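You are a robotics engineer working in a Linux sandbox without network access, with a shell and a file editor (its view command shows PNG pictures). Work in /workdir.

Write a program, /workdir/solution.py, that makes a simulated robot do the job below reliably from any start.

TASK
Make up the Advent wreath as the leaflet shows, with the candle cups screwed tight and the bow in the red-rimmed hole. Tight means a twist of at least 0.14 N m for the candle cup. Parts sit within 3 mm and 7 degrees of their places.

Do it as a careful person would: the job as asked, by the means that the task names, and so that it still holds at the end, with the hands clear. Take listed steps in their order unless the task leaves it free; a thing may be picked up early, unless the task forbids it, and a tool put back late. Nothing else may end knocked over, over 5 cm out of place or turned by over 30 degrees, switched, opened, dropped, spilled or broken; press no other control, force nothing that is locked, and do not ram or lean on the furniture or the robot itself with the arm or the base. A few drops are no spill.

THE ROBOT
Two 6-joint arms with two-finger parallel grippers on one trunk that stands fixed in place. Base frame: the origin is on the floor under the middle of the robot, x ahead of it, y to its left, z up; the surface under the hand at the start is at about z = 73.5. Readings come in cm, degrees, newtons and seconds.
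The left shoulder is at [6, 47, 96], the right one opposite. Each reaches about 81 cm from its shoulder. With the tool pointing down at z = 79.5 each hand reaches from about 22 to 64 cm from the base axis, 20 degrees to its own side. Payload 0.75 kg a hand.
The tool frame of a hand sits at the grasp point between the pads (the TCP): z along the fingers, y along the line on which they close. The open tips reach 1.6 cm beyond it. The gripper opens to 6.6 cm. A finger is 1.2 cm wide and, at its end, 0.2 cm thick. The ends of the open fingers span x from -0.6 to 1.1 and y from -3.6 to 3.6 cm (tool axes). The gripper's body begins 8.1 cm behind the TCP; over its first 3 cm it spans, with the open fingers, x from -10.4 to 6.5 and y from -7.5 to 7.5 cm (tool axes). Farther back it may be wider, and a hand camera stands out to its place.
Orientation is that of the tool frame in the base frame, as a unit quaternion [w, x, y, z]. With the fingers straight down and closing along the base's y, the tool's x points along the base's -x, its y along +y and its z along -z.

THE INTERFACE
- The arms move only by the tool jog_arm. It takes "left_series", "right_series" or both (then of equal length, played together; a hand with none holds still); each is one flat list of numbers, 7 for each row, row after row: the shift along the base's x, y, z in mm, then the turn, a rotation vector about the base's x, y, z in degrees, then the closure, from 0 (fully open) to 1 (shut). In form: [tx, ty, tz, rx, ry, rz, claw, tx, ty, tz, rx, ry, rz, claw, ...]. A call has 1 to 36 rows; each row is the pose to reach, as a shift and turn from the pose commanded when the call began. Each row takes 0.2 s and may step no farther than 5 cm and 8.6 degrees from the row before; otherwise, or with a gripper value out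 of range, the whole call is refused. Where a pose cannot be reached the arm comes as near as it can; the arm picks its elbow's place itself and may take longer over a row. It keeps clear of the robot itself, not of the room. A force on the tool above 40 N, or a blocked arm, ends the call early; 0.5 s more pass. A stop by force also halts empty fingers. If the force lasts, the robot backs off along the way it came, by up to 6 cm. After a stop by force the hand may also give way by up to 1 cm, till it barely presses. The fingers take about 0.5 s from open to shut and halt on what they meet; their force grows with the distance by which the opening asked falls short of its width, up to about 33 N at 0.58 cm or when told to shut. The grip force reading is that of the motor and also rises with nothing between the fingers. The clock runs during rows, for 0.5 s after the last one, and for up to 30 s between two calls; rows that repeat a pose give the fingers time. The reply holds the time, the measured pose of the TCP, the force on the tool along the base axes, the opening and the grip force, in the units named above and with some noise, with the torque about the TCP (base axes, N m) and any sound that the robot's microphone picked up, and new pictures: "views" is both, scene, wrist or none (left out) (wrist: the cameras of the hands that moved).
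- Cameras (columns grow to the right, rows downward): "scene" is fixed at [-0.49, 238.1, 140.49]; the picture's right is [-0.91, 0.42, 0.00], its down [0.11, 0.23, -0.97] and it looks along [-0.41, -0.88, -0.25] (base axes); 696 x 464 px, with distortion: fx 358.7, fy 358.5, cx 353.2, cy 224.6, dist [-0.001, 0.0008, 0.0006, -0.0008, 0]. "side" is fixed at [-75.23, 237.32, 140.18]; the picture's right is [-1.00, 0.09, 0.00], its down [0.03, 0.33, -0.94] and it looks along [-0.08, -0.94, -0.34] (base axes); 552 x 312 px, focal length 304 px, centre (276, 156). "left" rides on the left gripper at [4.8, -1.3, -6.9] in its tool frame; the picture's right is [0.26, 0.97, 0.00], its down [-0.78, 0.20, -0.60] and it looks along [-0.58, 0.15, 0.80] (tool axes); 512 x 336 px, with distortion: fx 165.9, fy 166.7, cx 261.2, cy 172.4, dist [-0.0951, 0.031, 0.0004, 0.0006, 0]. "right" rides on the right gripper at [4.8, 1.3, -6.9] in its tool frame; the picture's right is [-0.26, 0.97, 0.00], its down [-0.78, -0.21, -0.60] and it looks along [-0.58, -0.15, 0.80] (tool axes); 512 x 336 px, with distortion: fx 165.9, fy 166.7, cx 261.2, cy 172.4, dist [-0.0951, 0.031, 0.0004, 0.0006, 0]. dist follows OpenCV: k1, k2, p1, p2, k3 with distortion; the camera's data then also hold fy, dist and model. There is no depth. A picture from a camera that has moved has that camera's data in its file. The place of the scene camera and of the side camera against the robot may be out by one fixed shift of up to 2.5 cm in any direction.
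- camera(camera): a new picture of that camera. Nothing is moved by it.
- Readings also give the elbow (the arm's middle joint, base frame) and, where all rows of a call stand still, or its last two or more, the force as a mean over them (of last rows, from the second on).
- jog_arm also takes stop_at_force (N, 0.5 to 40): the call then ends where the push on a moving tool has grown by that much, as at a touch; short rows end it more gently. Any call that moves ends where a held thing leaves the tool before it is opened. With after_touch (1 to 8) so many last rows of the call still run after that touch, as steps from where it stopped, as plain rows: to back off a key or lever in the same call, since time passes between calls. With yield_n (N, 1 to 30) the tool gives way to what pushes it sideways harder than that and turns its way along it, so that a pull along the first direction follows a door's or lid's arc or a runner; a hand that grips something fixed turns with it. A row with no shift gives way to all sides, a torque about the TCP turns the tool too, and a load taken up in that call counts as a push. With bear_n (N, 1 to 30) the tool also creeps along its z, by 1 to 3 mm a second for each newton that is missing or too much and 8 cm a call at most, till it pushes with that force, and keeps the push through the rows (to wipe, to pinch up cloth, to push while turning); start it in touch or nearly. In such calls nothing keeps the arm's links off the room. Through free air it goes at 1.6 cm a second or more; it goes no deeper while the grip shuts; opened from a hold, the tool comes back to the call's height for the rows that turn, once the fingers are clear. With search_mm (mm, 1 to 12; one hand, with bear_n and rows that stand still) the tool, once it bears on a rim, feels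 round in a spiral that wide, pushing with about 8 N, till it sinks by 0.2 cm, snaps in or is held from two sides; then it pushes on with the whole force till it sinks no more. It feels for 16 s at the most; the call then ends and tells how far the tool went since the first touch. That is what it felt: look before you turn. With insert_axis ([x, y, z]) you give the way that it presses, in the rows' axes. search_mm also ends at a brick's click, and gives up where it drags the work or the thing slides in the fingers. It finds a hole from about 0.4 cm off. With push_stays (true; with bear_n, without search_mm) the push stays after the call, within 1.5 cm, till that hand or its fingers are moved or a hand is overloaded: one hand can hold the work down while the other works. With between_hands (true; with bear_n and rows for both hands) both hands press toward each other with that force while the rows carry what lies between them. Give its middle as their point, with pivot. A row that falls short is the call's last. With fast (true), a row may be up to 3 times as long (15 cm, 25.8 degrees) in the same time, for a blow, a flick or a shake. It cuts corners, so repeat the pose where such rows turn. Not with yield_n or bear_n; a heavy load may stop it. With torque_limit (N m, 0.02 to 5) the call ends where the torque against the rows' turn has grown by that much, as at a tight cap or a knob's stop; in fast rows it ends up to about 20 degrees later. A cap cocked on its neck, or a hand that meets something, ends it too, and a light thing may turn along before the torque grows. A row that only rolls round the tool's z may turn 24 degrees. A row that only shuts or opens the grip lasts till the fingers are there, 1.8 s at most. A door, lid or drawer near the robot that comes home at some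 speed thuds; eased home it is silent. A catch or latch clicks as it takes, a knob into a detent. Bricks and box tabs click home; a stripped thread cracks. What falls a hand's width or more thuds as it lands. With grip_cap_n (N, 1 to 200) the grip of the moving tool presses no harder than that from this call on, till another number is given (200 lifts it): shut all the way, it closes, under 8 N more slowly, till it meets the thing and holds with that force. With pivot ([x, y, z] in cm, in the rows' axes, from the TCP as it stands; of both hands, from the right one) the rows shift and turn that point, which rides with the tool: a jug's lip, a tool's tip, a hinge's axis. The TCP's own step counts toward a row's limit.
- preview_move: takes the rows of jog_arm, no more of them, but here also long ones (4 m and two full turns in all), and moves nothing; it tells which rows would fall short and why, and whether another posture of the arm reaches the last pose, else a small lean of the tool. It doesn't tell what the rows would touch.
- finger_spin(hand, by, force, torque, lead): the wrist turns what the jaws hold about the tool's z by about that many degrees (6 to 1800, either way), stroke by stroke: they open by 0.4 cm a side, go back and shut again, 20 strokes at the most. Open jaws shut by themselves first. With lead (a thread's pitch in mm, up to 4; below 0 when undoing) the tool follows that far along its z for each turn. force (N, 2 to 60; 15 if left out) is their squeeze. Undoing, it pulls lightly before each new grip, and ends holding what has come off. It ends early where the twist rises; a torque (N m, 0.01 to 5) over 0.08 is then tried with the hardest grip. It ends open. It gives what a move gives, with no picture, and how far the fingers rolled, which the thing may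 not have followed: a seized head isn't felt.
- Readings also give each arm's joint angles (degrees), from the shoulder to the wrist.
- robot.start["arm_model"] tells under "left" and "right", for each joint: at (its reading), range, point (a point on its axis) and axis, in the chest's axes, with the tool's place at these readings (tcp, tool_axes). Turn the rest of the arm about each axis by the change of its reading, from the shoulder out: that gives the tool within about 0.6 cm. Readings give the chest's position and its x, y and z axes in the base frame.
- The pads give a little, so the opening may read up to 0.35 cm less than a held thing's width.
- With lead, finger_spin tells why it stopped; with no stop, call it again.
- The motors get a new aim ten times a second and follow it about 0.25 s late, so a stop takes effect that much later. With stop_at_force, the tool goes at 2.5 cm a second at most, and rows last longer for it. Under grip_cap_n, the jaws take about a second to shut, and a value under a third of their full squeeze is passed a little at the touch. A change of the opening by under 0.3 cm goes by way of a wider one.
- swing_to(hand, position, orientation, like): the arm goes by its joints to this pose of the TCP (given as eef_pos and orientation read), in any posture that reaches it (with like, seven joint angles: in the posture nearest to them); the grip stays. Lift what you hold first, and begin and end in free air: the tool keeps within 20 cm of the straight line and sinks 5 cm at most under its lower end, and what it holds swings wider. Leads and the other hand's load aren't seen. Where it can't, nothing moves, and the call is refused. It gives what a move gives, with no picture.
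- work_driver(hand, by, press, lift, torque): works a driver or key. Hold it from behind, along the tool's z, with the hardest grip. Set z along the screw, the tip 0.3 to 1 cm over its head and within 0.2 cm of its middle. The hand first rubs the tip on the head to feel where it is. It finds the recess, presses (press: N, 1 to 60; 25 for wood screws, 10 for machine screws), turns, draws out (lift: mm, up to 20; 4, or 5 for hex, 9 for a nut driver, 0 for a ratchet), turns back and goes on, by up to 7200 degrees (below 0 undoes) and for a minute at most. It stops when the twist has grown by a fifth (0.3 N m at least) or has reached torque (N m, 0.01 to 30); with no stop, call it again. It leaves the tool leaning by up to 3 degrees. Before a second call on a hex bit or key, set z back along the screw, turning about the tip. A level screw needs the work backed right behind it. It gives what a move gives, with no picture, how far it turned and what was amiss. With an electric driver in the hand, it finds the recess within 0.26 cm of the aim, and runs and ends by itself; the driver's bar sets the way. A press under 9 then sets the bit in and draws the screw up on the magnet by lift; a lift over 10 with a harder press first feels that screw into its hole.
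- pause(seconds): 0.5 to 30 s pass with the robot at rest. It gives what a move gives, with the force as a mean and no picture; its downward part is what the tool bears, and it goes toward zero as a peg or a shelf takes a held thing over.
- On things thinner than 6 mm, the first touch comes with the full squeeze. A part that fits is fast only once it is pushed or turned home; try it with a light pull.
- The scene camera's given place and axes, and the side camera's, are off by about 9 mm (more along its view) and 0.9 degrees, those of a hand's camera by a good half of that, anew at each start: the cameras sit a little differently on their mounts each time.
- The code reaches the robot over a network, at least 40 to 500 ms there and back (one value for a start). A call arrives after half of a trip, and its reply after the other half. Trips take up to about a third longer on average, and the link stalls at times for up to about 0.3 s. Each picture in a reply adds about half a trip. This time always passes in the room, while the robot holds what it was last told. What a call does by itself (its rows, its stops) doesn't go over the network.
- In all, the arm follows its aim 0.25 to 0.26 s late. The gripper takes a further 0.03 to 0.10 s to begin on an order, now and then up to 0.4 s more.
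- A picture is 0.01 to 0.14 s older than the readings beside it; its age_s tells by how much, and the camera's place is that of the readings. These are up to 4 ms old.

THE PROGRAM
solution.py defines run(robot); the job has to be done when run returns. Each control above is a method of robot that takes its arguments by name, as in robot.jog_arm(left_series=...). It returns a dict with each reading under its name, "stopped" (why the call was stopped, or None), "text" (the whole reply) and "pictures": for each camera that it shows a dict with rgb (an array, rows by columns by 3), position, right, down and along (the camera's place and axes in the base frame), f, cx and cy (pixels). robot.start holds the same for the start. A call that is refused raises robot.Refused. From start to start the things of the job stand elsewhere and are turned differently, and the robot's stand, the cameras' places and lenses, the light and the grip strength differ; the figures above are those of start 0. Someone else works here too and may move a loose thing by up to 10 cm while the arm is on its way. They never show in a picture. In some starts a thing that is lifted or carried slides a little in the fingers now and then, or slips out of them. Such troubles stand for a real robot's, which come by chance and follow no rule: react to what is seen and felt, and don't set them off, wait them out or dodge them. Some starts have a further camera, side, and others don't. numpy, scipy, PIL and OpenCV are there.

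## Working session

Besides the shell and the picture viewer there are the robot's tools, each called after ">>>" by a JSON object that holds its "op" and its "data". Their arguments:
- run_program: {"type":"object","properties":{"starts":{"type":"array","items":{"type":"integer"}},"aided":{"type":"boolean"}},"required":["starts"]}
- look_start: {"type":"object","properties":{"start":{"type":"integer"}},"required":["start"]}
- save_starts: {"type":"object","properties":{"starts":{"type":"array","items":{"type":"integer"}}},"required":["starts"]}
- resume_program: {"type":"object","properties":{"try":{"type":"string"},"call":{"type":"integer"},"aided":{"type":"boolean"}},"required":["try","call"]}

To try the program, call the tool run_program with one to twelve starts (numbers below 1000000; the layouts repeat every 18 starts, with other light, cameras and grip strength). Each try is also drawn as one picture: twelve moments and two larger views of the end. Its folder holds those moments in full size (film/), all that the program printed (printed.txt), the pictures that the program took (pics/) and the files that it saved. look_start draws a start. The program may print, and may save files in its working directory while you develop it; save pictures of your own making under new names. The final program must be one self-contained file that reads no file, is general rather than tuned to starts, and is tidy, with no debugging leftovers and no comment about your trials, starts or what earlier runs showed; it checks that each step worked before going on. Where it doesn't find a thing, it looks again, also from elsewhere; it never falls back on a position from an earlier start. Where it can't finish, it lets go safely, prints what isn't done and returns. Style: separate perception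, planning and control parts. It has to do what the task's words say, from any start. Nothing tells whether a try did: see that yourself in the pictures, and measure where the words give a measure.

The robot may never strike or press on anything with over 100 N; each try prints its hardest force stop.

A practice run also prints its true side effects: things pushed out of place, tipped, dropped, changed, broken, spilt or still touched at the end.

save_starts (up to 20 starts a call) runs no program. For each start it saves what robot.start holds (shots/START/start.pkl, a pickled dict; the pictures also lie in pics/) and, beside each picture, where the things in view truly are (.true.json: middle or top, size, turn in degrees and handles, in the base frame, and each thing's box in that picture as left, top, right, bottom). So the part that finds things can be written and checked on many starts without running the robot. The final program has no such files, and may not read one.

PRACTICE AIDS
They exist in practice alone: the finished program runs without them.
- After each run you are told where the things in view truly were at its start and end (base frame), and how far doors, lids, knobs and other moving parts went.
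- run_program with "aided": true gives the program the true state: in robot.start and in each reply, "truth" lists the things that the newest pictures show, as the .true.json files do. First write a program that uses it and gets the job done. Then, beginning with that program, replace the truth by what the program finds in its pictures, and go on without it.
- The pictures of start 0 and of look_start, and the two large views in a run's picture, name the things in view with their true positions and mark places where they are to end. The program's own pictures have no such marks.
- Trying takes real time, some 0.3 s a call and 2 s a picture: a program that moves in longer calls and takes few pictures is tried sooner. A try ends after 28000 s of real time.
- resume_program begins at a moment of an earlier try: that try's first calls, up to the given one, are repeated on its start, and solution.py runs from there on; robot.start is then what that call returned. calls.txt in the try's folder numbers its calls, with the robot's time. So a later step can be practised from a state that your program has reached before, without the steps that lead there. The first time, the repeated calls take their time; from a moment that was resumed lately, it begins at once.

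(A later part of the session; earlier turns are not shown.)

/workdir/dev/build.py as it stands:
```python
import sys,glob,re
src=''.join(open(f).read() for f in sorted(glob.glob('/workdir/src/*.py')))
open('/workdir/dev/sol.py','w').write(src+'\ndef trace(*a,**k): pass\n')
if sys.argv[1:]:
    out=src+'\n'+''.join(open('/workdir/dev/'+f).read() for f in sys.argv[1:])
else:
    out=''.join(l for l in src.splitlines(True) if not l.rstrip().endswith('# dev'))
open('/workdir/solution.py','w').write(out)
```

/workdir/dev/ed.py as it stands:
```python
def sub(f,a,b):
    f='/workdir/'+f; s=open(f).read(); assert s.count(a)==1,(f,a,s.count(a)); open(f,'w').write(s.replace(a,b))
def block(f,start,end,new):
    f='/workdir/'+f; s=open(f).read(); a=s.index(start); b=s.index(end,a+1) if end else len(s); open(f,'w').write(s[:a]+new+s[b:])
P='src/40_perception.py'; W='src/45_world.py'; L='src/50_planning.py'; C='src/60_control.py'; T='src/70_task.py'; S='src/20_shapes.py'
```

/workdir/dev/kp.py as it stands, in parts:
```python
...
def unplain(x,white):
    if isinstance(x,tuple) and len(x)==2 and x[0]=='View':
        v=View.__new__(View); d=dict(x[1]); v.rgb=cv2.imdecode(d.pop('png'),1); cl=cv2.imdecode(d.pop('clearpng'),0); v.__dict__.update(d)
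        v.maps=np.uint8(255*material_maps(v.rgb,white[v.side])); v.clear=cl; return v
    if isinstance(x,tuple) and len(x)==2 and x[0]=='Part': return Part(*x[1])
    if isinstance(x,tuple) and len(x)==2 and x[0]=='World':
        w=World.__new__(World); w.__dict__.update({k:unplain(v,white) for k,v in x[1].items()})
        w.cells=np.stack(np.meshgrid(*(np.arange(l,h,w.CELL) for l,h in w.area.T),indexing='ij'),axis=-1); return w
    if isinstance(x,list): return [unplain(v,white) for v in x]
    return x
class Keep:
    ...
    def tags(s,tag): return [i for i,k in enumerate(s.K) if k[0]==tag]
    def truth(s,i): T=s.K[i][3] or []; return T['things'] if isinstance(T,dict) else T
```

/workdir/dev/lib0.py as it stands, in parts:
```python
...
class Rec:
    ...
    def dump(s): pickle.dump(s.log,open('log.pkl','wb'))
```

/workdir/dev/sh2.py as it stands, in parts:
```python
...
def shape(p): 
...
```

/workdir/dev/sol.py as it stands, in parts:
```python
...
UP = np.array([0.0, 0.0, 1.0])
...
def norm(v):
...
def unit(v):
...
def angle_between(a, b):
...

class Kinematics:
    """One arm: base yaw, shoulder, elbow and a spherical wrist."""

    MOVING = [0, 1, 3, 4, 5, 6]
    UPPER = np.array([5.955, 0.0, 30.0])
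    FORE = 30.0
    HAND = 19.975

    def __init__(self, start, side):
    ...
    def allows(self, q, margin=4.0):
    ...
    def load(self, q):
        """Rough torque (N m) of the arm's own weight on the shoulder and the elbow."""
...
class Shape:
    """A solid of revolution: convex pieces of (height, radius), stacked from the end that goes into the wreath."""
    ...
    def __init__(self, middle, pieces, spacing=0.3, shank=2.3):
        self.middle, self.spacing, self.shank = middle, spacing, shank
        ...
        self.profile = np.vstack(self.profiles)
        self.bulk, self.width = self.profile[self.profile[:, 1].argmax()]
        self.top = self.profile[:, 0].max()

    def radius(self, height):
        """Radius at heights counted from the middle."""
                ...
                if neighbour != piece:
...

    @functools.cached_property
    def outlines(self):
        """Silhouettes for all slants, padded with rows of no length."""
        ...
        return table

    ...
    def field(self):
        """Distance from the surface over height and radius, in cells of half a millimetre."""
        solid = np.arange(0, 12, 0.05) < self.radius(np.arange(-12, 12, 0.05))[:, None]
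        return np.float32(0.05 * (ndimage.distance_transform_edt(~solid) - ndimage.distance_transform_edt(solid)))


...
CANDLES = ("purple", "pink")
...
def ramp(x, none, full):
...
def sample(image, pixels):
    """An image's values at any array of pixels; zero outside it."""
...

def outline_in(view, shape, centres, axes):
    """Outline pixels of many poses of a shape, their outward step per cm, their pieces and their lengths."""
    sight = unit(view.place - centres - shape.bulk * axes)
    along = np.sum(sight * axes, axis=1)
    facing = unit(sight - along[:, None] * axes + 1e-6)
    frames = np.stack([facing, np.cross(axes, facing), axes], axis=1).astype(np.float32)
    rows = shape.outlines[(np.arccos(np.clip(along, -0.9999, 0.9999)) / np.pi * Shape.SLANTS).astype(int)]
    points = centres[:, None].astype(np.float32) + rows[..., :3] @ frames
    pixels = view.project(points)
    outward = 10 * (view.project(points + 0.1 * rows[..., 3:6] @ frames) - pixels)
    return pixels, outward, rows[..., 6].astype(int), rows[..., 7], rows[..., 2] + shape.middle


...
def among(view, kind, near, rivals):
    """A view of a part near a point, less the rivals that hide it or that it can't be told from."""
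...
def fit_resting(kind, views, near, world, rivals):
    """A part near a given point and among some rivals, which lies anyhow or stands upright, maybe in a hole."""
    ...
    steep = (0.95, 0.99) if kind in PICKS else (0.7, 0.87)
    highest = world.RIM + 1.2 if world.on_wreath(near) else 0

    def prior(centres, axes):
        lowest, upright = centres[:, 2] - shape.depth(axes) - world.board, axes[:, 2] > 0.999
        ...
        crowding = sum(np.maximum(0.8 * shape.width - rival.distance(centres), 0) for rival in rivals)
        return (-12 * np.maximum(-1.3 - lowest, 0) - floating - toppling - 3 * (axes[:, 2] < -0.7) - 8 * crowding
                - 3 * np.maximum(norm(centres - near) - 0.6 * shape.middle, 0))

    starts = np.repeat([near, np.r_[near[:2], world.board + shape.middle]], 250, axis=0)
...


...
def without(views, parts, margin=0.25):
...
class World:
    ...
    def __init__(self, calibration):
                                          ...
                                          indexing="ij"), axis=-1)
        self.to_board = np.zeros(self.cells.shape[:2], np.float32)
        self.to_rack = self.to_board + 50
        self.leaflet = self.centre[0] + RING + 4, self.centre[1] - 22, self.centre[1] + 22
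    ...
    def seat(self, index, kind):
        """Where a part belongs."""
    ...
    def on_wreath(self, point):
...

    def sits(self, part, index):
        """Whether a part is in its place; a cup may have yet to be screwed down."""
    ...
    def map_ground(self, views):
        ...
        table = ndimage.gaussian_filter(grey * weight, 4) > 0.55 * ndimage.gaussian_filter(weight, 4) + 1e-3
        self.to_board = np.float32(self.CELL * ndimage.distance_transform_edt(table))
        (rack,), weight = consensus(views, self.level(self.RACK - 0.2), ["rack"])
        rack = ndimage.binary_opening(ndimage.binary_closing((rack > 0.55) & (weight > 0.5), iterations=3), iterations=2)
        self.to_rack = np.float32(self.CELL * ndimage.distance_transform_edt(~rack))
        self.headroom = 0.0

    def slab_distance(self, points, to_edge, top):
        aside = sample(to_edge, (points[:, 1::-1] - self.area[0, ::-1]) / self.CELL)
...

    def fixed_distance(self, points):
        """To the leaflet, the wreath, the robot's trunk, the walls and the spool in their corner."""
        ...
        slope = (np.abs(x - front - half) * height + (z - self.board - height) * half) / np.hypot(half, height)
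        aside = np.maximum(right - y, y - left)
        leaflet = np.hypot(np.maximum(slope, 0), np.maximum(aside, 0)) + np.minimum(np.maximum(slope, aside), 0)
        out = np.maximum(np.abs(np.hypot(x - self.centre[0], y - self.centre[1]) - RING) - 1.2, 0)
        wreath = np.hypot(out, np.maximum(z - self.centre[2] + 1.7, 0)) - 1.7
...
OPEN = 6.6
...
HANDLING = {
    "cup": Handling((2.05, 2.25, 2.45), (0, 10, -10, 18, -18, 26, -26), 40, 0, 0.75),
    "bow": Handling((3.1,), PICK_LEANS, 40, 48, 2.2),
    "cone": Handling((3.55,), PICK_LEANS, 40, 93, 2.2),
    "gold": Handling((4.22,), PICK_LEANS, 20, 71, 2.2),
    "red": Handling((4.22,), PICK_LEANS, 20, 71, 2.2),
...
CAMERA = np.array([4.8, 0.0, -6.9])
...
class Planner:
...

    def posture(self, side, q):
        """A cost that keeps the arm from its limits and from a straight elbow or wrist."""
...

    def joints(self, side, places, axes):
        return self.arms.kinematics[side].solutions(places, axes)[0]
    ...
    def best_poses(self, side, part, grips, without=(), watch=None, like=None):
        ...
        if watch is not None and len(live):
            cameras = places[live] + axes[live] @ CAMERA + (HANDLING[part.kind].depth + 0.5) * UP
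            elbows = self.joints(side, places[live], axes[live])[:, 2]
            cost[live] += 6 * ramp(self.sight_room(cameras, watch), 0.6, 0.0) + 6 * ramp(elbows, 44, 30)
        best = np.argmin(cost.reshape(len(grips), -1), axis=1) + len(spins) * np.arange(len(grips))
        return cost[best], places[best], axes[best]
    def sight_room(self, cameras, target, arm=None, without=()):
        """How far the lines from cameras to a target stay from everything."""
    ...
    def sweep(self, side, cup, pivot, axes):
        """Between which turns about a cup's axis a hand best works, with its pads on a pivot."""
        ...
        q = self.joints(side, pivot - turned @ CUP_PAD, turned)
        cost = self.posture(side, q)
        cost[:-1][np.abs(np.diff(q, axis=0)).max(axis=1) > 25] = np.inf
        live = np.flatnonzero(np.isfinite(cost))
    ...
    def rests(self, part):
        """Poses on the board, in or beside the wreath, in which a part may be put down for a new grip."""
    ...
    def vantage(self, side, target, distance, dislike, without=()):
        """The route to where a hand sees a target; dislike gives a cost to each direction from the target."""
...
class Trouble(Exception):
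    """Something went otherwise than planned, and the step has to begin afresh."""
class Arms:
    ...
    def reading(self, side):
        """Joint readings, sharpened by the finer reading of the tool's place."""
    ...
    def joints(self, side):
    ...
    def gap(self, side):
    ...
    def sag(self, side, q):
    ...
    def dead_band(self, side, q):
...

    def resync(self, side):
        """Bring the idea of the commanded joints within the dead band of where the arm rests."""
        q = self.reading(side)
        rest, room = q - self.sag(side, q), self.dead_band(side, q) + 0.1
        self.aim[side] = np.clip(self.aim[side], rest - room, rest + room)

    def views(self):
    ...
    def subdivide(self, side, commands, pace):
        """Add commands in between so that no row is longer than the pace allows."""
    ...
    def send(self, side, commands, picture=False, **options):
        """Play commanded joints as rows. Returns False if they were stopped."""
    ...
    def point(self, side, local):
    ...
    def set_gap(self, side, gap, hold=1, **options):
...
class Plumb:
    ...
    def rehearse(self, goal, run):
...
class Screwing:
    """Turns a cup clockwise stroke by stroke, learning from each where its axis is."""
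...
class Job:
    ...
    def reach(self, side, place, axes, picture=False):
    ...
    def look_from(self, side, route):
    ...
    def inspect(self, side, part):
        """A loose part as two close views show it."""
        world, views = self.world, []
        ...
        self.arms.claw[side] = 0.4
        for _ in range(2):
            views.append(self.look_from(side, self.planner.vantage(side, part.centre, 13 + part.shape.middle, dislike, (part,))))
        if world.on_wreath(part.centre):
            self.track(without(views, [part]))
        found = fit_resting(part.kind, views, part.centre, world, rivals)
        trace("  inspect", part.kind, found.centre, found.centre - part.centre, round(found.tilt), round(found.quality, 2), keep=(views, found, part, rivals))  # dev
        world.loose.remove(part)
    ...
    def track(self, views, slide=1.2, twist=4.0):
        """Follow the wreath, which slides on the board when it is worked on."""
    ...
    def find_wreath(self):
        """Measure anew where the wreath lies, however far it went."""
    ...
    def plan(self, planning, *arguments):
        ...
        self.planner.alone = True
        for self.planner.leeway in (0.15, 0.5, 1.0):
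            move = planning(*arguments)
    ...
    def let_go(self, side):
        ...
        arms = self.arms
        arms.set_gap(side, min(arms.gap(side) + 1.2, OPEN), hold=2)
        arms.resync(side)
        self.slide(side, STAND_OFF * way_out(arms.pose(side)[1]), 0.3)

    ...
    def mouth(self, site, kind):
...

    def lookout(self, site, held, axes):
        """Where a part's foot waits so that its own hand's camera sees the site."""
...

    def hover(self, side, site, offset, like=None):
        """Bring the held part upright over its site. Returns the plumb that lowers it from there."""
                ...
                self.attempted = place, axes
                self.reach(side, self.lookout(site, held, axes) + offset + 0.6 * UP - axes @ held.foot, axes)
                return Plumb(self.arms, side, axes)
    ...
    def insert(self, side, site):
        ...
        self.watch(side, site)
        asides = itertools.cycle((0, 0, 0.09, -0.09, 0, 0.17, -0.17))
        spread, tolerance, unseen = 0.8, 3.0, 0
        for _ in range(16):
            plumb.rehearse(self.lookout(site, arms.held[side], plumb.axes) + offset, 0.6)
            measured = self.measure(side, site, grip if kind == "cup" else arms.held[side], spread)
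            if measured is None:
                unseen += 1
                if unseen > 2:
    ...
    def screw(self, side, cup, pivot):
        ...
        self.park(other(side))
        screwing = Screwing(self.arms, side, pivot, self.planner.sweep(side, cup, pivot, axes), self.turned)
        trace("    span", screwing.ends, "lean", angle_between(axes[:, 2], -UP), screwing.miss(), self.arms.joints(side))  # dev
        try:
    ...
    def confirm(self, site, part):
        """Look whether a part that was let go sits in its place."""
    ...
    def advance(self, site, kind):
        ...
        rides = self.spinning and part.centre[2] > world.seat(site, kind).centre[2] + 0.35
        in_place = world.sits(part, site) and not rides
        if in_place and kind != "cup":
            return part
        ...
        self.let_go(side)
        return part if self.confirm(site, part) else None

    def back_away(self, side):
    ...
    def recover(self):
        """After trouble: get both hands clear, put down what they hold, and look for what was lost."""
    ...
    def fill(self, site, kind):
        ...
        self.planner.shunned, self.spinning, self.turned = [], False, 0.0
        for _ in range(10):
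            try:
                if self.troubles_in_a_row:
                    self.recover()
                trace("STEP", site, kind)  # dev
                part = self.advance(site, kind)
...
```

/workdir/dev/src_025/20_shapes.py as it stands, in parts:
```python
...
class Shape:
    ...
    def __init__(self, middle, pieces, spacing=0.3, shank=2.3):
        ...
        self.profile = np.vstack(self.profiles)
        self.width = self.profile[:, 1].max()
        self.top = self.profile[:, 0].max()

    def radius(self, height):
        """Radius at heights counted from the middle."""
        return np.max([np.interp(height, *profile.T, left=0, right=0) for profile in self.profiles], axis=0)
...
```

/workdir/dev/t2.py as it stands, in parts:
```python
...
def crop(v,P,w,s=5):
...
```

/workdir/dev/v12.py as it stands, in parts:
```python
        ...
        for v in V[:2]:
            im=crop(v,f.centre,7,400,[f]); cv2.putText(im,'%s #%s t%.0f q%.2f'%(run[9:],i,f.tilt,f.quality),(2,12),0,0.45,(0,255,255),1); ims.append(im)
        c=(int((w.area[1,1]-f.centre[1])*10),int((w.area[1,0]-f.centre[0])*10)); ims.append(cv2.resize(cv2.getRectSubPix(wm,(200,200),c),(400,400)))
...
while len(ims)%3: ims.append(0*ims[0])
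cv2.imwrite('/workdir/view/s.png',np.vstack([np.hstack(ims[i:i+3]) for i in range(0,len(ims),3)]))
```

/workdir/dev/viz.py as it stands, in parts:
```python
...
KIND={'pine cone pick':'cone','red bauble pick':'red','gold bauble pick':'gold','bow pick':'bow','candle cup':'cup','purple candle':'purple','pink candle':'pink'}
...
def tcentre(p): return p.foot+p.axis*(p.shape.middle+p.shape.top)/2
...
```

```bash
cd /workdir/dev; export OMP_NUM_THREADS=1; cat > ed1.py <<'E'
from ed import *
# floor prior
sub(P,'''    highest = world.RIM + 1.2 if world.on_wreath(near) else 0
''','''    highest = world.RIM + 1.2 if world.on_wreath(near) else 0
    plain = world.plain_board(near)
''')
sub(P,'''        return (-12 * np.maximum(-1.3 - lowest, 0) - floating - toppling - 3 * (axes[:, 2] < -0.7) - 8 * crowding
                - 3 * np.maximum(norm(centres - near) - 0.6 * shape.middle, 0))
''','''        ungrounded = 12 * np.maximum(-1.3 - lowest, 0) + 3 * plain * ~upright * ramp(np.abs(lowest), 0.15, 0.6)
        return (-ungrounded - floating - toppling - 3 * (axes[:, 2] < -0.7) - 8 * crowding
                - 3 * np.maximum(norm(centres - near) - 0.6 * shape.middle, 0))
''')
sub(W,'''        self.to_board = np.zeros(self.cells.shape[:2], np.float32)
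''','''        self.to_board = np.full(self.cells.shape[:2], -1, np.float32)
''')
sub(W,'''    def sits(self''','''    def plain_board(self, point):
        """Whether the board is known to lie all round under a point."""
        return not self.on_wreath(point) and self.beside(point[None], self.to_board)[0] < -4

    def sits(self''')
sub(W,'''        self.to_board = np.float32(self.CELL * ndimage.distance_transform_edt(table))
''','''        self.to_board = self.CELL * signed_distance(~table)
''')
sub(W,'''        self.to_rack = np.float32(self.CELL * ndimage.distance_transform_edt(~rack))
''','''        self.to_rack = self.CELL * signed_distance(rack)
''')
block(W,'    def slab_distance','    def fixed_distance','''    def beside(self, points, to_edge):
        """How far points lie beside the edge of something mapped; below zero over it."""
        inside = np.all((points[:, :2] > self.area[0]) & (points[:, :2] < self.area[1] - self.CELL), axis=1)
        return np.where(inside, sample(to_edge, (points[:, 1::-1] - self.area[0, ::-1]) / self.CELL), 50)

    def slab_distance(self, points, to_edge, top):
        return corner_distance(self.beside(points, to_edge), points[:, 2] - top)

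''')
sub(W,'''        aside = np.maximum(right - y, y - left)
        leaflet = np.hypot(np.maximum(slope, 0), np.maximum(aside, 0)) + np.minimum(np.maximum(slope, aside), 0)
''','''        leaflet = corner_distance(slope, np.maximum(right - y, y - left))
''')
sub('src/10_geometry.py','''class Kinematics:''','''def signed_distance(solid):
    """From the edge of a solid on a grid, in cells; below zero inside it."""
    if not solid.any() or solid.all():
        return np.float32(np.where(solid, -200, 200))
    return np.float32(ndimage.distance_transform_edt(~solid) - ndimage.distance_transform_edt(solid))


def corner_distance(a, b):
    """From a solid between two square faces, given the distances from each."""
    return np.hypot(np.maximum(a, 0), np.maximum(b, 0)) + np.minimum(np.maximum(a, b), 0)


class Kinematics:''')
sub(S,'''        solid = np.arange(0, 12, 0.05) < self.radius(np.arange(-12, 12, 0.05))[:, None]
        return np.float32(0.05 * (ndimage.distance_transform_edt(~solid) - ndimage.distance_transform_edt(solid)))
''','''        return 0.05 * signed_distance(np.arange(0, 12, 0.05) < self.radius(np.arange(-12, 12, 0.05))[:, None])
''')
# lookout, posture
sub(L,'''@functools.cache
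def grips_for''','''def lookout(kind, axes):
    """Where a part's foot waits, counted from its mouth, so that its own hand's camera sees that."""
    return 1.4 * UP - 2.0 * unit(axes[..., 0] * [1, 1, 0]) * (kind == "cup")


@functools.cache
def grips_for''')
block(L,'    def posture','    def joints','''    def posture(self, side, q, margin=9.0):
        """A cost that keeps the arm from its limits and from a straight elbow or wrist."""
        cost = (1.5 * ramp(q[..., 2], 50, 24) + ramp(q[..., 2], 135, 160) + 1.5 * ramp(q[..., 4], 40, 18)
                + np.abs(q[..., 3]) / 120 + ramp(np.abs(q[..., 5]), 140, 175))
        allowed = (q[..., 2] > 24) & (q[..., 2] < 160) & (q[..., 4] > 18)
        return np.where(allowed & self.arms.kinematics[side].allows(q, margin), cost, np.inf)

''')
sub(L,'''            cameras = places[live] + axes[live] @ CAMERA + (HANDLING[part.kind].depth + 0.5) * UP
            elbows = self.joints(side, places[live], axes[live])[:, 2]
            cost[live] += 6 * ramp(self.sight_room(cameras, watch), 0.6, 0.0) + 6 * ramp(elbows, 44, 30)
''','''            raised = places[live] + (HANDLING[part.kind].depth + 0.5) * UP
            elbows = self.joints(side, places[live], axes[live])[:, 2]
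            waiting = self.posture(side, self.joints(side, raised + lookout(part.kind, axes[live]), axes[live]), 6)
            cost[live] += (6 * ramp(self.sight_room(raised + axes[live] @ CAMERA, watch), 0.6, 0.0)
                           + 6 * ramp(elbows, 44, 30) + np.where(np.isfinite(waiting), 0, np.inf))
''')
sub(L,'''        cost = self.posture(side, q)
        cost[:-1]''','''        cost = np.minimum(self.posture(side, q), self.posture(side, q, 4) + 2)
        cost[:-1]''')
block(T,'    def lookout','    def hover','')
sub(T,'''self.reach(side, self.lookout(site, held, axes) + offset + 0.6 * UP - axes @ held.foot, axes)''',
 '''foot = self.mouth(site, held.kind) + offset + lookout(held.kind, axes) + 0.6 * UP
                self.reach(side, foot - axes @ held.foot, axes)''')
sub(T,'''plumb.rehearse(self.lookout(site, arms.held[side], plumb.axes) + offset, 0.6)''','''plumb.rehearse(self.mouth(site, kind) + offset + lookout(kind, plumb.axes), 0.6)''')
sub(T,'''(0, 0, 0.09, -0.09, 0, 0.17, -0.17)''','''(0, 0.06, 0.11, -0.08, 0, 0.18, -0.16)''')
sub(T,'''        screwing = Screwing(self.arms, side, pivot, self.planner.sweep(side, cup, pivot, axes), self.turned)
''','''        span = self.planner.sweep(side, cup, pivot, axes)
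        if span[1] - span[0] < 30:
            raise Trouble("no room to turn the cup")
        screwing = Screwing(self.arms, side, pivot, span, self.turned)
''')
# ease
sub(C,'''    def resync(self, side):
        """Bring the idea of the commanded joints within the dead band of where the arm rests."""
        q = self.reading(side)
        rest, room = q - self.sag(side, q), self.dead_band(side, q) + 0.1
        self.aim[side] = np.clip(self.aim[side], rest - room, rest + room)
''','''    def at_ease(self, side):
        """The commanded joints, brought within the dead band of where the arm rests."""
        q = self.reading(side)
        rest, room = q - self.sag(side, q), self.dead_band(side, q) + 0.1
        return np.clip(self.aim[side], rest - room, rest + room)

    def resync(self, side):
        self.aim[side] = self.at_ease(side)

    def ease(self, side):
        """Stop pressing on anything."""
        self.send(side, self.subdivide(side, [self.at_ease(side)], 0.5))
''')
sub(T,'''        arms.set_gap(side, min(arms.gap(side) + 1.2, OPEN), hold=2)
        arms.resync(side)
''','''        arms.ease(side)
        arms.set_gap(side, min(arms.gap(side) + 1.2, OPEN), hold=2)
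        arms.resync(side)
''')
# inspect with more views
sub(T,'''        """A loose part as two close views show it."""''','''        """A loose part as two close views show it, or more if they leave doubt."""''')
sub(T,'''        for _ in range(2):
            views.append(self.look_from(side, self.planner.vantage(side, part.centre, 13 + part.shape.middle, dislike, (part,))))
        if world.on_wreath(part.centre):
            self.track(without(views, [part]))
        found = fit_resting(part.kind, views, part.centre, world, rivals)
''','''        found = part
        while len(views) < 2 or len(views) < 4 and 0.1 < found.quality < 0.6:
            route = self.planner.vantage(side, found.centre, 13 + part.shape.middle, dislike, (part,))
            views.append(self.look_from(side, route))
            if len(views) > 1:
                if world.on_wreath(part.centre):
                    self.track(without(views, [part]))
                found = fit_resting(part.kind, views, part.centre, world, rivals)
''')
sub(T,'(0.15, 0.5, 1.0):','(0.15, 0.4, 0.7, 1.2):')
sub(T,'''        for _ in range(10):
            try:
                if self.troubles_in_a_row:
                    self.recover()
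                trace''','''        for _ in range(16):
            try:
                if self.troubles_in_a_row:
                    self.recover()
                trace''')
# threaded cups, ring re-finding
sub(T,'''        in_place = world.sits(part, site) and not rides
''','''        threaded = self.turned > 360 and world.on_wreath(part.centre) and part.tilt < 10
        in_place = (world.sits(part, site) or threaded) and not rides
''')
sub(T,'''        return part if self.confirm(site, part) else None
''','''        if self.confirm(site, part):
            return part
        self.find_wreath()
        part.centre = world.seat(site, kind).centre
        return None
''')
E
python3 ed1.py; python3 build.py tr.py; grep -n "to_board\|to_rack" *.py | grep -v "^sol.py" | cut -c1-120; cat pl.py
```

```text
ed1.py:13:sub(W,'''        self.to_board = np.zeros(self.cells.shape[:2], np.float32)
ed1.py:14:''','''        self.to_board = np.full(self.cells.shape[:2], -1, np.float32)
ed1.py:18:        return not self.on_wreath(point) and self.beside(point[None], self.to_board)[0] < -4
ed1.py:21:sub(W,'''        self.to_board = np.float32(self.CELL * ndimage.distance_transform_edt(table))
ed1.py:22:''','''        self.to_board = self.CELL * signed_distance(~table)
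ed1.py:24:sub(W,'''        self.to_rack = np.float32(self.CELL * ndimage.distance_transform_edt(~rack))
ed1.py:25:''','''        self.to_rack = self.CELL * signed_distance(rack)
pl2.py:13:    print(i,f.centre,f.axis,w.board,'rack dist',w.slab_distance(f.centre[None],w.to_rack,99))
viz.py:29:    con(w.slab_distance(F,w.to_rack,w.board+2.5)<0.05,(0,0,255)); con(w.slab_distance(F,w.to_board,99)<0.05,(2
"""planner feasibility on kept final worlds"""
from sb3 import *
import pickle
ST=pickle.load(open('/workdir/shots/0/start.pkl','rb'))
class R: start=ST; Refused=KeyError
def job_of(W):
    job=Job(R); job.world=W; job.planner=Planner(job.arms,W); return job
def go(run):
    K=Keep(run); W=K[K.tags('final')[0]][1]; job=job_of(W); out=[]; t0=time.time()
    for site,kind in STEPS:
        parts=[p for p in W.loose if p.kind==kind]
        if not parts: continue
        m=job.plan(job.planner.next_move,site,parts)
        if m is None: out.append('NONE %s %s'%(kind,[(p.centre.round(1).tolist(),round(p.tilt)) for p in parts])); W.loose.remove(parts[0])
        else:
            W.loose.remove(m.part); s='%s%s%.0f'%(kind[:2],m.side[0].upper(),m.cost)+('' if job.planner.leeway<0.2 else '(lw%.1f %s)'%(job.planner.leeway,m.part.centre.round().tolist()))
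            if m.goal is not None: s+='*'
            out.append(s)
        W.seated.setdefault(site,[]).append(kind)
    print(run[4:],'%ds'%(time.time()-t0),' '.join(out),flush=True)
if __name__=='__main__':
    for run in R24[int(sys.argv[1])::2]: go(run)
```

```bash
cd /workdir/dev; export OMP_NUM_THREADS=1; python3 - <<'E'
from ed import *
sub('dev/kp.py',"indexing='ij'),axis=-1); return w","""indexing='ij'),axis=-1)
        if w.to_rack.min()>=0 and w.to_rack.max()!=w.to_rack.min(): w.to_rack=w.CELL*signed_distance(w.to_rack==0); w.to_board=w.CELL*signed_distance(w.to_board==0)
        return w""")
E
cat > ib.py <<'E'
"""inspect benchmark: refit kept inspect views with/without the floor prior"""
from sb3 import *
import glob,sol
R=[]
for d in sorted(glob.glob('/workdir/runs/025_*/keep.pkl'))[int(sys.argv[1])::2]:
    run=d.split('/')[-2]; K=Keep(run); w=K[K.tags('survey')[0]][1]; w.board=74.45
    for i in K.tags('inspect'):
        V,f,part,rivals=K[i]
        tt=[t for t in K.truth(i) if KIND.get(t['name'])==f.kind]
        if not tt or f.quality<0.3: continue
        t=min(tt,key=lambda t:norm(tcentre(f)-t['centre']))
        if norm(tcentre(f)-t['centre'])>2: continue
        dz=74.45-K[K.tags('survey')[0]][1].board if False else 0
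        w.board=w.centre[2]-3
        g=fit_resting(f.kind,V,part.centre,w,rivals); s=np.array([0,0,w.centre[2]-77.45])
        R.append((run,i,f.kind,w.plain_board(part.centre),tcentre(f)-t['centre']-s,tcentre(g)-t['centre']-s,f.tilt-t['tilt'],g.tilt-t['tilt'],f.quality,g.quality))
    del K
import pickle; pickle.dump(R,open('/tmp/w/ib%s.pkl'%sys.argv[1],'wb'))
E
python3 ib.py 0 & python3 ib.py 1; wait; cat > ib2.py <<'E'
import pickle,numpy as np
np.set_printoptions(precision=2,suppress=True,linewidth=200)
R=sum((pickle.load(open('/tmp/w/ib%d.pkl'%k,'rb')) for k in (0,1)),[])
med={run:np.median([r[5][:2] for r in R if r[0]==run],0) for run in {r[0] for r in R}}
for kinds in (['cup'],['bow'],['cone'],['gold','red'],['purple','pink']):
    r=[x for x in R if x[2] in kinds]
    for k,name in((4,'old'),(5,'new')):
        e=np.array([x[k]-np.r_[med[x[0]],0] for x in r]); print(kinds[0],name,len(r),'plain',sum(x[3] for x in r),'mean',e.mean(0),'sd',e.std(0),'tilt',np.std([x[k+2] for x in r]).round(1),'q',np.mean([x[k+4] for x in r]).round(2))
for x in R:
    e=x[5]-np.r_[med[x[0]],0]
    if np.linalg.norm(e)>0.6 or abs(x[7])>10: print(x[0],x[1],x[2],x[3],x[4]-np.r_[med[x[0]],0],e,round(x[6]),round(x[7]),round(x[8],2),round(x[9],2))
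E
python3 ib2.py
```

```text
cup old 86 plain 64 mean [0.04 0.02 0.02] sd [0.32 0.19 0.16] tilt 0.8 q 0.8
cup new 86 plain 64 mean [0.04 0.02 0.08] sd [0.31 0.18 0.17] tilt 0.7 q 0.91
bow old 13 plain 13 mean [-0.    0.18  0.04] sd [0.26 0.43 0.13] tilt 7.7 q 0.73
bow new 13 plain 13 mean [-0.01  0.14  0.12] sd [0.25 0.31 0.22] tilt 13.7 q 0.72
cone old 110 plain 84 mean [0.   0.   0.06] sd [0.27 0.18 0.16] tilt 2.0 q 0.71
cone new 110 plain 84 mean [-0.02  0.02  0.07] sd [0.34 0.17 0.17] tilt 9.3 q 0.7
gold old 75 plain 52 mean [-0.    0.02 -0.09] sd [0.26 0.14 0.15] tilt 4.9 q 0.78
gold new 75 plain 52 mean [ 0.01  0.05 -0.04] sd [0.26 0.2  0.22] tilt 11.9 q 0.77
purple old 49 plain 45 mean [-0.11 -0.03  0.07] sd [0.41 0.17 0.2 ] tilt 0.0 q 0.78
purple new 49 plain 45 mean [-0.1  -0.03 -0.2 ] sd [0.4  0.17 0.4 ] tilt 82.6 q 0.75
025_start18 93 purple True [-0.47 -0.23  0.11] [-0.42 -0.18 -0.44] 0 179 0.86 0.7
025_start18 96 purple True [ 0.36 -0.12  0.36] [ 0.38 -0.09 -0.24] 0 179 0.74 0.9
025_start18 103 purple True [-1.29 -0.75 -0.81] [-1.12 -0.65 -1.54] 0 180 0.48 0.72
025_start18 105 purple True [-0.62 -0.31  0.07] [-0.6  -0.3  -0.73] 0 179 0.7 0.72
025_start18 124 pink True [-0.47 -0.19  0.2 ] [-0.5  -0.18 -0.45] 0 179 0.82 0.63
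025_start18 131 purple True [-0.37 -0.17 -0.36] [-0.37 -0.17 -0.51] 0 180 0.77 0.71
025_start20 13 cup True [ 0.43  0.57 -0.15] [ 0.44  0.52 -0.16] 0 0 0.75 0.85
025_start20 26 cup True [ 0.17  0.75 -0.31] [ 0.19  0.78 -0.32] 0 0 0.74 0.94
025_start20 28 cup True [ 0.59  0.58 -0.04] [ 0.57  0.49 -0.07] 0 0 0.69 0.76
025_start20 35 cup True [ 0.26  0.67 -0.43] [ 0.28  0.63 -0.39] 0 0 0.84 0.86
025_start20 91 cone True [ 0.13 -0.79  0.68] [ 0.03 -0.55  0.31] 1 3 0.58 0.52
025_start22 64 cone False [-0.68  0.19  0.32] [-0.69  0.19  0.32] 2 1 0.76 0.76
025_start22 78 cone False [-0.71  0.14  0.15] [-0.72  0.14  0.13] 2 2 0.71 0.7
025_start22 87 cone True [-0.46  0.17  0.42] [-0.46  0.17  0.41] 3 3 0.66 0.66
025_start22 110 cone True [-0.58 -0.08  0.38] [-0.57 -0.08  0.35] 1 2 0.81 0.8
025_start22 149 red True [-0.51 -0.08 -0.14] [-0.22  0.31  0.59] -18 17 0.8 0.75
025_start22 160 purple True [ 0.35 -0.15  0.3 ] [ 0.34 -0.16 -0.43] 0 180 0.88 0.66
025_start22 165 purple True [ 0.3  -0.12  0.28] [ 0.25 -0.14 -0.48] 0 180 0.79 0.64
025_start22 181 purple True [ 0.26 -0.09  0.23] [ 0.28 -0.09 -0.48] 0 180 0.8 0.69
025_start24 182 purple True [-0.34 -0.08  0.07] [-0.3  -0.05  0.42] 0 179 0.8 0.9
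025_start26 91 red False [-0.59 -0.15 -0.32] [-0.6  -0.15 -0.3 ] 0 0 0.9 0.9
025_start26 101 purple True [0.4  0.05 0.13] [ 0.39  0.03 -0.51] 0 180 0.83 0.65
025_start26 106 purple True [ 0.42 -0.06  0.12] [ 0.38 -0.07 -0.12] 0 180 0.77 0.73
025_start26 111 pink True [ 0.25 -0.    0.28] [ 0.28  0.03 -0.11] 0 180 0.78 0.65
025_start26 128 purple True [ 0.17 -0.1   0.11] [ 0.22 -0.12 -0.47] 0 179 0.8 0.72
025_start28 2 cup False [-0.86  0.02 -0.06] [-0.87  0.07  0.06] 0 0 0.78 0.93
025_start28 54 cup False [-0.94 -0.03 -0.03] [-0.99 -0.   -0.05] 1 3 0.7 0.59
025_start28 66 cone True [0.38 0.44 0.29] [0.39 0.44 0.27] 1 1 0.68 0.68
025_start28 73 cone True [0.57 0.49 0.44] [0.58 0.47 0.4 ] 0 1 0.64 0.64
025_start28 147 red False [0.79 0.27 0.04] [0.79 0.28 0.04] 0 0 0.88 0.88
025_start28 157 purple True [-0.76  0.02  0.21] [-0.76  0.02 -0.16] 0 180 0.83 0.7
025_start28 162 purple True [-0.65  0.13  0.17] [-0.71  0.08 -0.4 ] 0 179 0.75 0.64
025_start28 167 pink True [-0.79  0.06 -0.12] [-0.52  0.27 -0.41] 0 172 0.82 0.7
025_start28 186 purple True [-0.51  0.09 -0.05] [-0.51  0.08 -0.36] 0 180 0.76 0.7
025_start19 138 purple True [ 0.05  0.13 -0.1 ] [ 0.05  0.11 -0.23] 0 180 0.85 0.74
025_start19 143 purple True [-0.02  0.12  0.1 ] [ 0.02  0.06 -0.86] 0 180 0.66 0.89
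025_start19 152 purple True [-0.    0.11 -0.17] [-0.    0.08 -0.3 ] 0 180 0.81 0.75
025_start19 166 purple True [-0.42 -0.17 -0.23] [-0.4  -0.19 -0.57] 0 179 0.75 0.69
025_start21 28 cup False [-0.91  0.18 -0.19] [-0.84  0.17 -0.19] 3 -1 0.92 0.82
025_start21 82 cone False [1.03 0.31 0.05] [1.03 0.31 0.05] 1 0 0.8 0.8
025_start21 87 cone False [1.02 0.1  0.07] [1.02 0.08 0.07] 2 2 0.83 0.83
025_start21 101 cone False [0.95 0.3  0.15] [0.95 0.29 0.15] -1 -1 0.75 0.75
025_start21 141 gold True [ 0.59 -0.09  0.17] [ 0.59 -0.08  0.17] 4 4 0.8 0.8
025_start21 151 red True [ 0.62  0.3  -0.01] [ 0.62  0.3  -0.02] -1 -1 0.8 0.79
025_start21 161 purple True [-1.25 -0.39 -0.32] [-1.21 -0.36 -0.39] 0 179 0.81 0.74
025_start21 166 purple True [-0.47  0.34  0.  ] [-0.52  0.32 -0.55] 0 179 0.84 0.69
025_start21 176 purple True [-0.53  0.13  0.12] [-0.53  0.14 -0.41] 0 180 0.82 0.78
025_start23 40 cone True [-0.15 -0.    0.21] [-2.07  0.69  1.28] 1 -94 0.74 -0.14
025_start23 111 purple True [ 0.34 -0.08  0.17] [ 0.34 -0.06 -0.48] 0 180 0.84 0.65
025_start25 2 cup True [ 0.57 -0.21  0.09] [ 0.56 -0.15  0.3 ] 0 0 0.77 0.95
025_start25 30 cup False [ 0.54 -0.23  0.45] [ 0.57 -0.18  0.41] 5 6 0.78 0.72
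025_start25 40 cup True [ 0.41 -0.23  0.47] [ 0.41 -0.25  0.56] 0 0 0.85 0.88
025_start27 2 cup True [ 0.37 -0.46  0.36] [ 0.39 -0.45  0.43] 0 0 0.88 0.97
025_start27 24 cup True [ 0.38 -0.44  0.36] [ 0.36 -0.42  0.42] 0 0 0.85 0.94
025_start27 42 bow True [ 0.09  1.62 -0.17] [-0.11  1.18  0.77] 28 51 0.45 0.31
025_start27 56 cone False [-0.3   0.51  0.47] [-0.31  0.52  0.47] 5 5 0.68 0.68
025_start27 88 gold False [-0.09 -0.07 -0.1 ] [0.15 1.25 1.49] 0 99 0.7 0.51
025_start27 103 red False [-0.19 -0.22 -0.38] [-0.19 -0.22 -0.38] 12 12 0.47 0.47
025_start27 117 purple True [ 0.18 -0.17  0.21] [ 0.16 -0.23 -0.38] 0 179 0.86 0.69
025_start27 122 purple True [0.44 0.03 0.22] [ 0.7   0.22 -0.26] 0 178 0.7 0.75
025_start27 127 purple True [ 0.11 -0.22  0.26] [ 0.11 -0.21 -0.45] 0 180 0.83 0.67
025_start27 161 purple True [ 0.14 -0.11 -0.05] [ 0.09 -0.09 -0.3 ] 0 180 0.61 0.81
025_start27 196 purple True [0.01 0.04 0.19] [ 0.05  0.06 -0.4 ] 0 179 0.76 0.91
025_start30 174 red False [ 0.29  0.1  -0.49] [ 0.29  0.1  -0.51] -10 -11 0.69 0.69
025_start30 183 purple True [-0.1   0.07  0.2 ] [-0.11  0.08 -0.45] 0 180 0.87 0.66
025_start30 188 purple True [-0.04  0.16  0.22] [-0.09  0.1   0.56] 0 179 0.72 0.74
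025_start30 198 purple True [0.02 0.12 0.13] [-0.04  0.09  0.55] 0 180 0.73 0.79
```

```bash
cd /workdir/dev; export OMP_NUM_THREADS=1; cat > ed1.py <<'E'
from ed import *
sub(S,'''        self.bulk, self.width = self.profile[self.profile[:, 1].argmax()]
        self.top = self.profile[:, 0].max()
''','''        self.width = self.profile[:, 1].max()
        self.top = self.profile[:, 0].max()
        # The two ends of a long shape are seen from different slants.
        self.stations = (0.5 - middle, self.top - 1) if self.top > 5 else (0,)
''')
block(P,'def outline_in','    points = centres[:, None]','''def outline_in(view, shape, centres, axes):
    """Outline pixels of many poses of a shape, their outward step per cm, their pieces and their lengths."""
    sight = view.place - centres
    facing = unit(sight - np.sum(sight * axes, axis=1)[:, None] * axes + 1e-5)
    frames = np.stack([facing, np.cross(axes, facing), axes], axis=1).astype(np.float32)
    sections = []
    for station in shape.stations:
        slant = np.minimum(angle_between(sight - station * axes, axes), 179.9)
        sections.append(shape.outlines[(slant / 180 * Shape.SLANTS).astype(int)])
        sections[-1][..., 7] *= sections[-1][..., 2] * station >= 0
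    rows = np.concatenate(sections, axis=1)
''')
sub(P,'ramp(np.abs(lowest), 0.15, 0.6)','ramp(np.abs(lowest), 0.2, 0.7)')
sub(P,'''        return (-ungrounded - floating - toppling - 3 * (axes[:, 2] < -0.7) - 8 * crowding
''','''        inverted = (axes[:, 2] < -0.7) * (40 if kind in CANDLES else 3)
        return (-ungrounded - floating - toppling - inverted - 8 * crowding
''')
E
python3 ed1.py; python3 build.py tr.py; python3 ib.py 0 & python3 ib.py 1; wait; python3 ib2.py | awk 'NR<=10 || /purple|pink|bow/'; python3 hc2.py fr
```

```text
cup old 86 plain 64 mean [0.04 0.02 0.02] sd [0.32 0.19 0.16] tilt 0.8 q 0.8
cup new 86 plain 64 mean [0.04 0.02 0.08] sd [0.31 0.18 0.16] tilt 7.9 q 0.91
bow old 13 plain 13 mean [-0.01  0.17  0.04] sd [0.25 0.43 0.13] tilt 7.7 q 0.73
bow new 13 plain 13 mean [-0.03  0.05  0.06] sd [0.25 0.1  0.11] tilt 3.3 q 0.72
cone old 110 plain 84 mean [-0.    0.    0.06] sd [0.27 0.18 0.16] tilt 2.0 q 0.71
cone new 110 plain 84 mean [-0.02  0.01  0.06] sd [0.34 0.17 0.17] tilt 9.3 q 0.7
gold old 75 plain 52 mean [-0.01  0.02 -0.09] sd [0.26 0.14 0.15] tilt 4.9 q 0.78
gold new 75 plain 52 mean [ 0.01  0.04 -0.04] sd [0.25 0.2  0.23] tilt 11.9 q 0.77
purple old 49 plain 45 mean [-0.12 -0.04  0.07] sd [0.42 0.18 0.2 ] tilt 0.0 q 0.78
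purple new 49 plain 45 mean [-0.13 -0.04  0.04] sd [0.42 0.19 0.3 ] tilt 0.2 q 0.87
025_start18 103 purple True [-1.3  -0.78 -0.81] [-1.23 -0.79 -0.78] 0 0 0.48 0.72
025_start18 105 purple True [-0.63 -0.34  0.07] [-0.61 -0.35  0.19] 0 1 0.7 0.67
025_start18 124 pink True [-0.48 -0.22  0.2 ] [-0.51 -0.22  0.24] 0 0 0.82 0.82
025_start24 182 purple True [-0.35 -0.08  0.07] [-0.32 -0.05 -0.67] 0 0 0.8 0.89
025_start28 157 purple True [-0.77  0.02  0.21] [-0.77  0.02  0.19] 0 0 0.83 0.89
025_start28 162 purple True [-0.66  0.13  0.17] [-0.71  0.08  0.18] 0 0 0.75 0.86
025_start28 167 pink True [-0.8   0.06 -0.12] [-0.77  0.08 -0.06] 0 0 0.82 0.83
025_start21 161 purple True [-1.27 -0.39 -0.32] [-1.36 -0.52 -0.37] 0 0 0.81 0.95
025_start21 166 purple True [-0.5   0.34  0.  ] [-0.53  0.3  -0.  ] 0 0 0.84 0.92
025_start27 42 bow True [ 0.09  1.64 -0.17] [-0.19 -0.02  0.08] 28 12 0.45 0.3
025_start27 122 purple True [0.45 0.04 0.22] [0.72 0.24 0.16] 0 0 0.7 0.9
025_start30 188 purple True [-0.03  0.15  0.22] [-0.09  0.1  -1.32] 0 0 0.72 0.8
q qold y ay yold ayold dfoot qown qfar
[ 0.84  0.49  0.03 -0.02 -0.02 -0.21  0.62 -0.19  1.46  0.68  0.77]
[0.07 0.14 0.34 0.87 1.44 4.96 2.57 3.74 1.65 0.11 0.08]
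[[  0.66   0.19  -1.09  -2.68  -1.97 -10.15  -5.68 -10.27  -1.93   0.31   0.44]
 [  0.72   0.27  -0.49  -1.81  -1.78  -6.72  -4.16  -4.12  -0.78   0.48   0.61]
 [  0.85   0.49   0.04   0.03  -0.19  -0.87   1.04  -0.37   1.36   0.72   0.79]
 [  0.93   0.74   0.6    1.46   2.43  11.5    2.92  10.42   3.65   0.82   0.87]
 [  0.96   0.82   1.03   1.83   5.33  17.96  12.3   13.03   8.94   0.84   0.89]]
```

```bash
cd /workdir/dev; export OMP_NUM_THREADS=1; python3 ib2.py | grep -E " cup | gold | red " | awk '{t=$(NF-2); if (t>15||t<-15) print}'; cat > v13.py <<'E'
from sb3 import *
ims=[]
for a in sys.argv[1:]:
    run,ii=a.split(':'); K=Keep(run); w=K[K.tags('survey')[0]][1]
    for i in ii.split(','):
        V,f,part,rivals=K[int(i)]; g=fit_resting(f.kind,V,part.centre,w,rivals)
        for v in V[:2]:
            im=crop(among(v,f.kind,part.centre,rivals),f.centre,8 if f.kind in CANDLES else 5,375,[g]); cv2.putText(im,'%s #%s t%.0f q%.2f'%(run[9:],i,g.tilt,g.quality),(2,12),0,0.45,(0,255,255),1); ims.append(im)
while len(ims)%4: ims.append(0*ims[0])
cv2.imwrite('/workdir/view/s.png',np.vstack([np.hstack(ims[i:i+4]) for i in range(0,len(ims),4)]))
E
python3 v13.py 025_start18:103 025_start24:182 025_start30:188 025_start27:88,42 025_start21:161
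```

```text
025_start22 149 red True [-0.52 -0.09 -0.14] [-0.23  0.3   0.59] -18 17 0.8 0.75
025_start21 28 cup False [-0.93  0.17 -0.19] [-0.74  0.23 -0.09] 3 73 0.92 0.48
025_start27 88 gold False [-0.08 -0.05 -0.1 ] [0.17 1.26 1.47] 0 98 0.7 0.51
```

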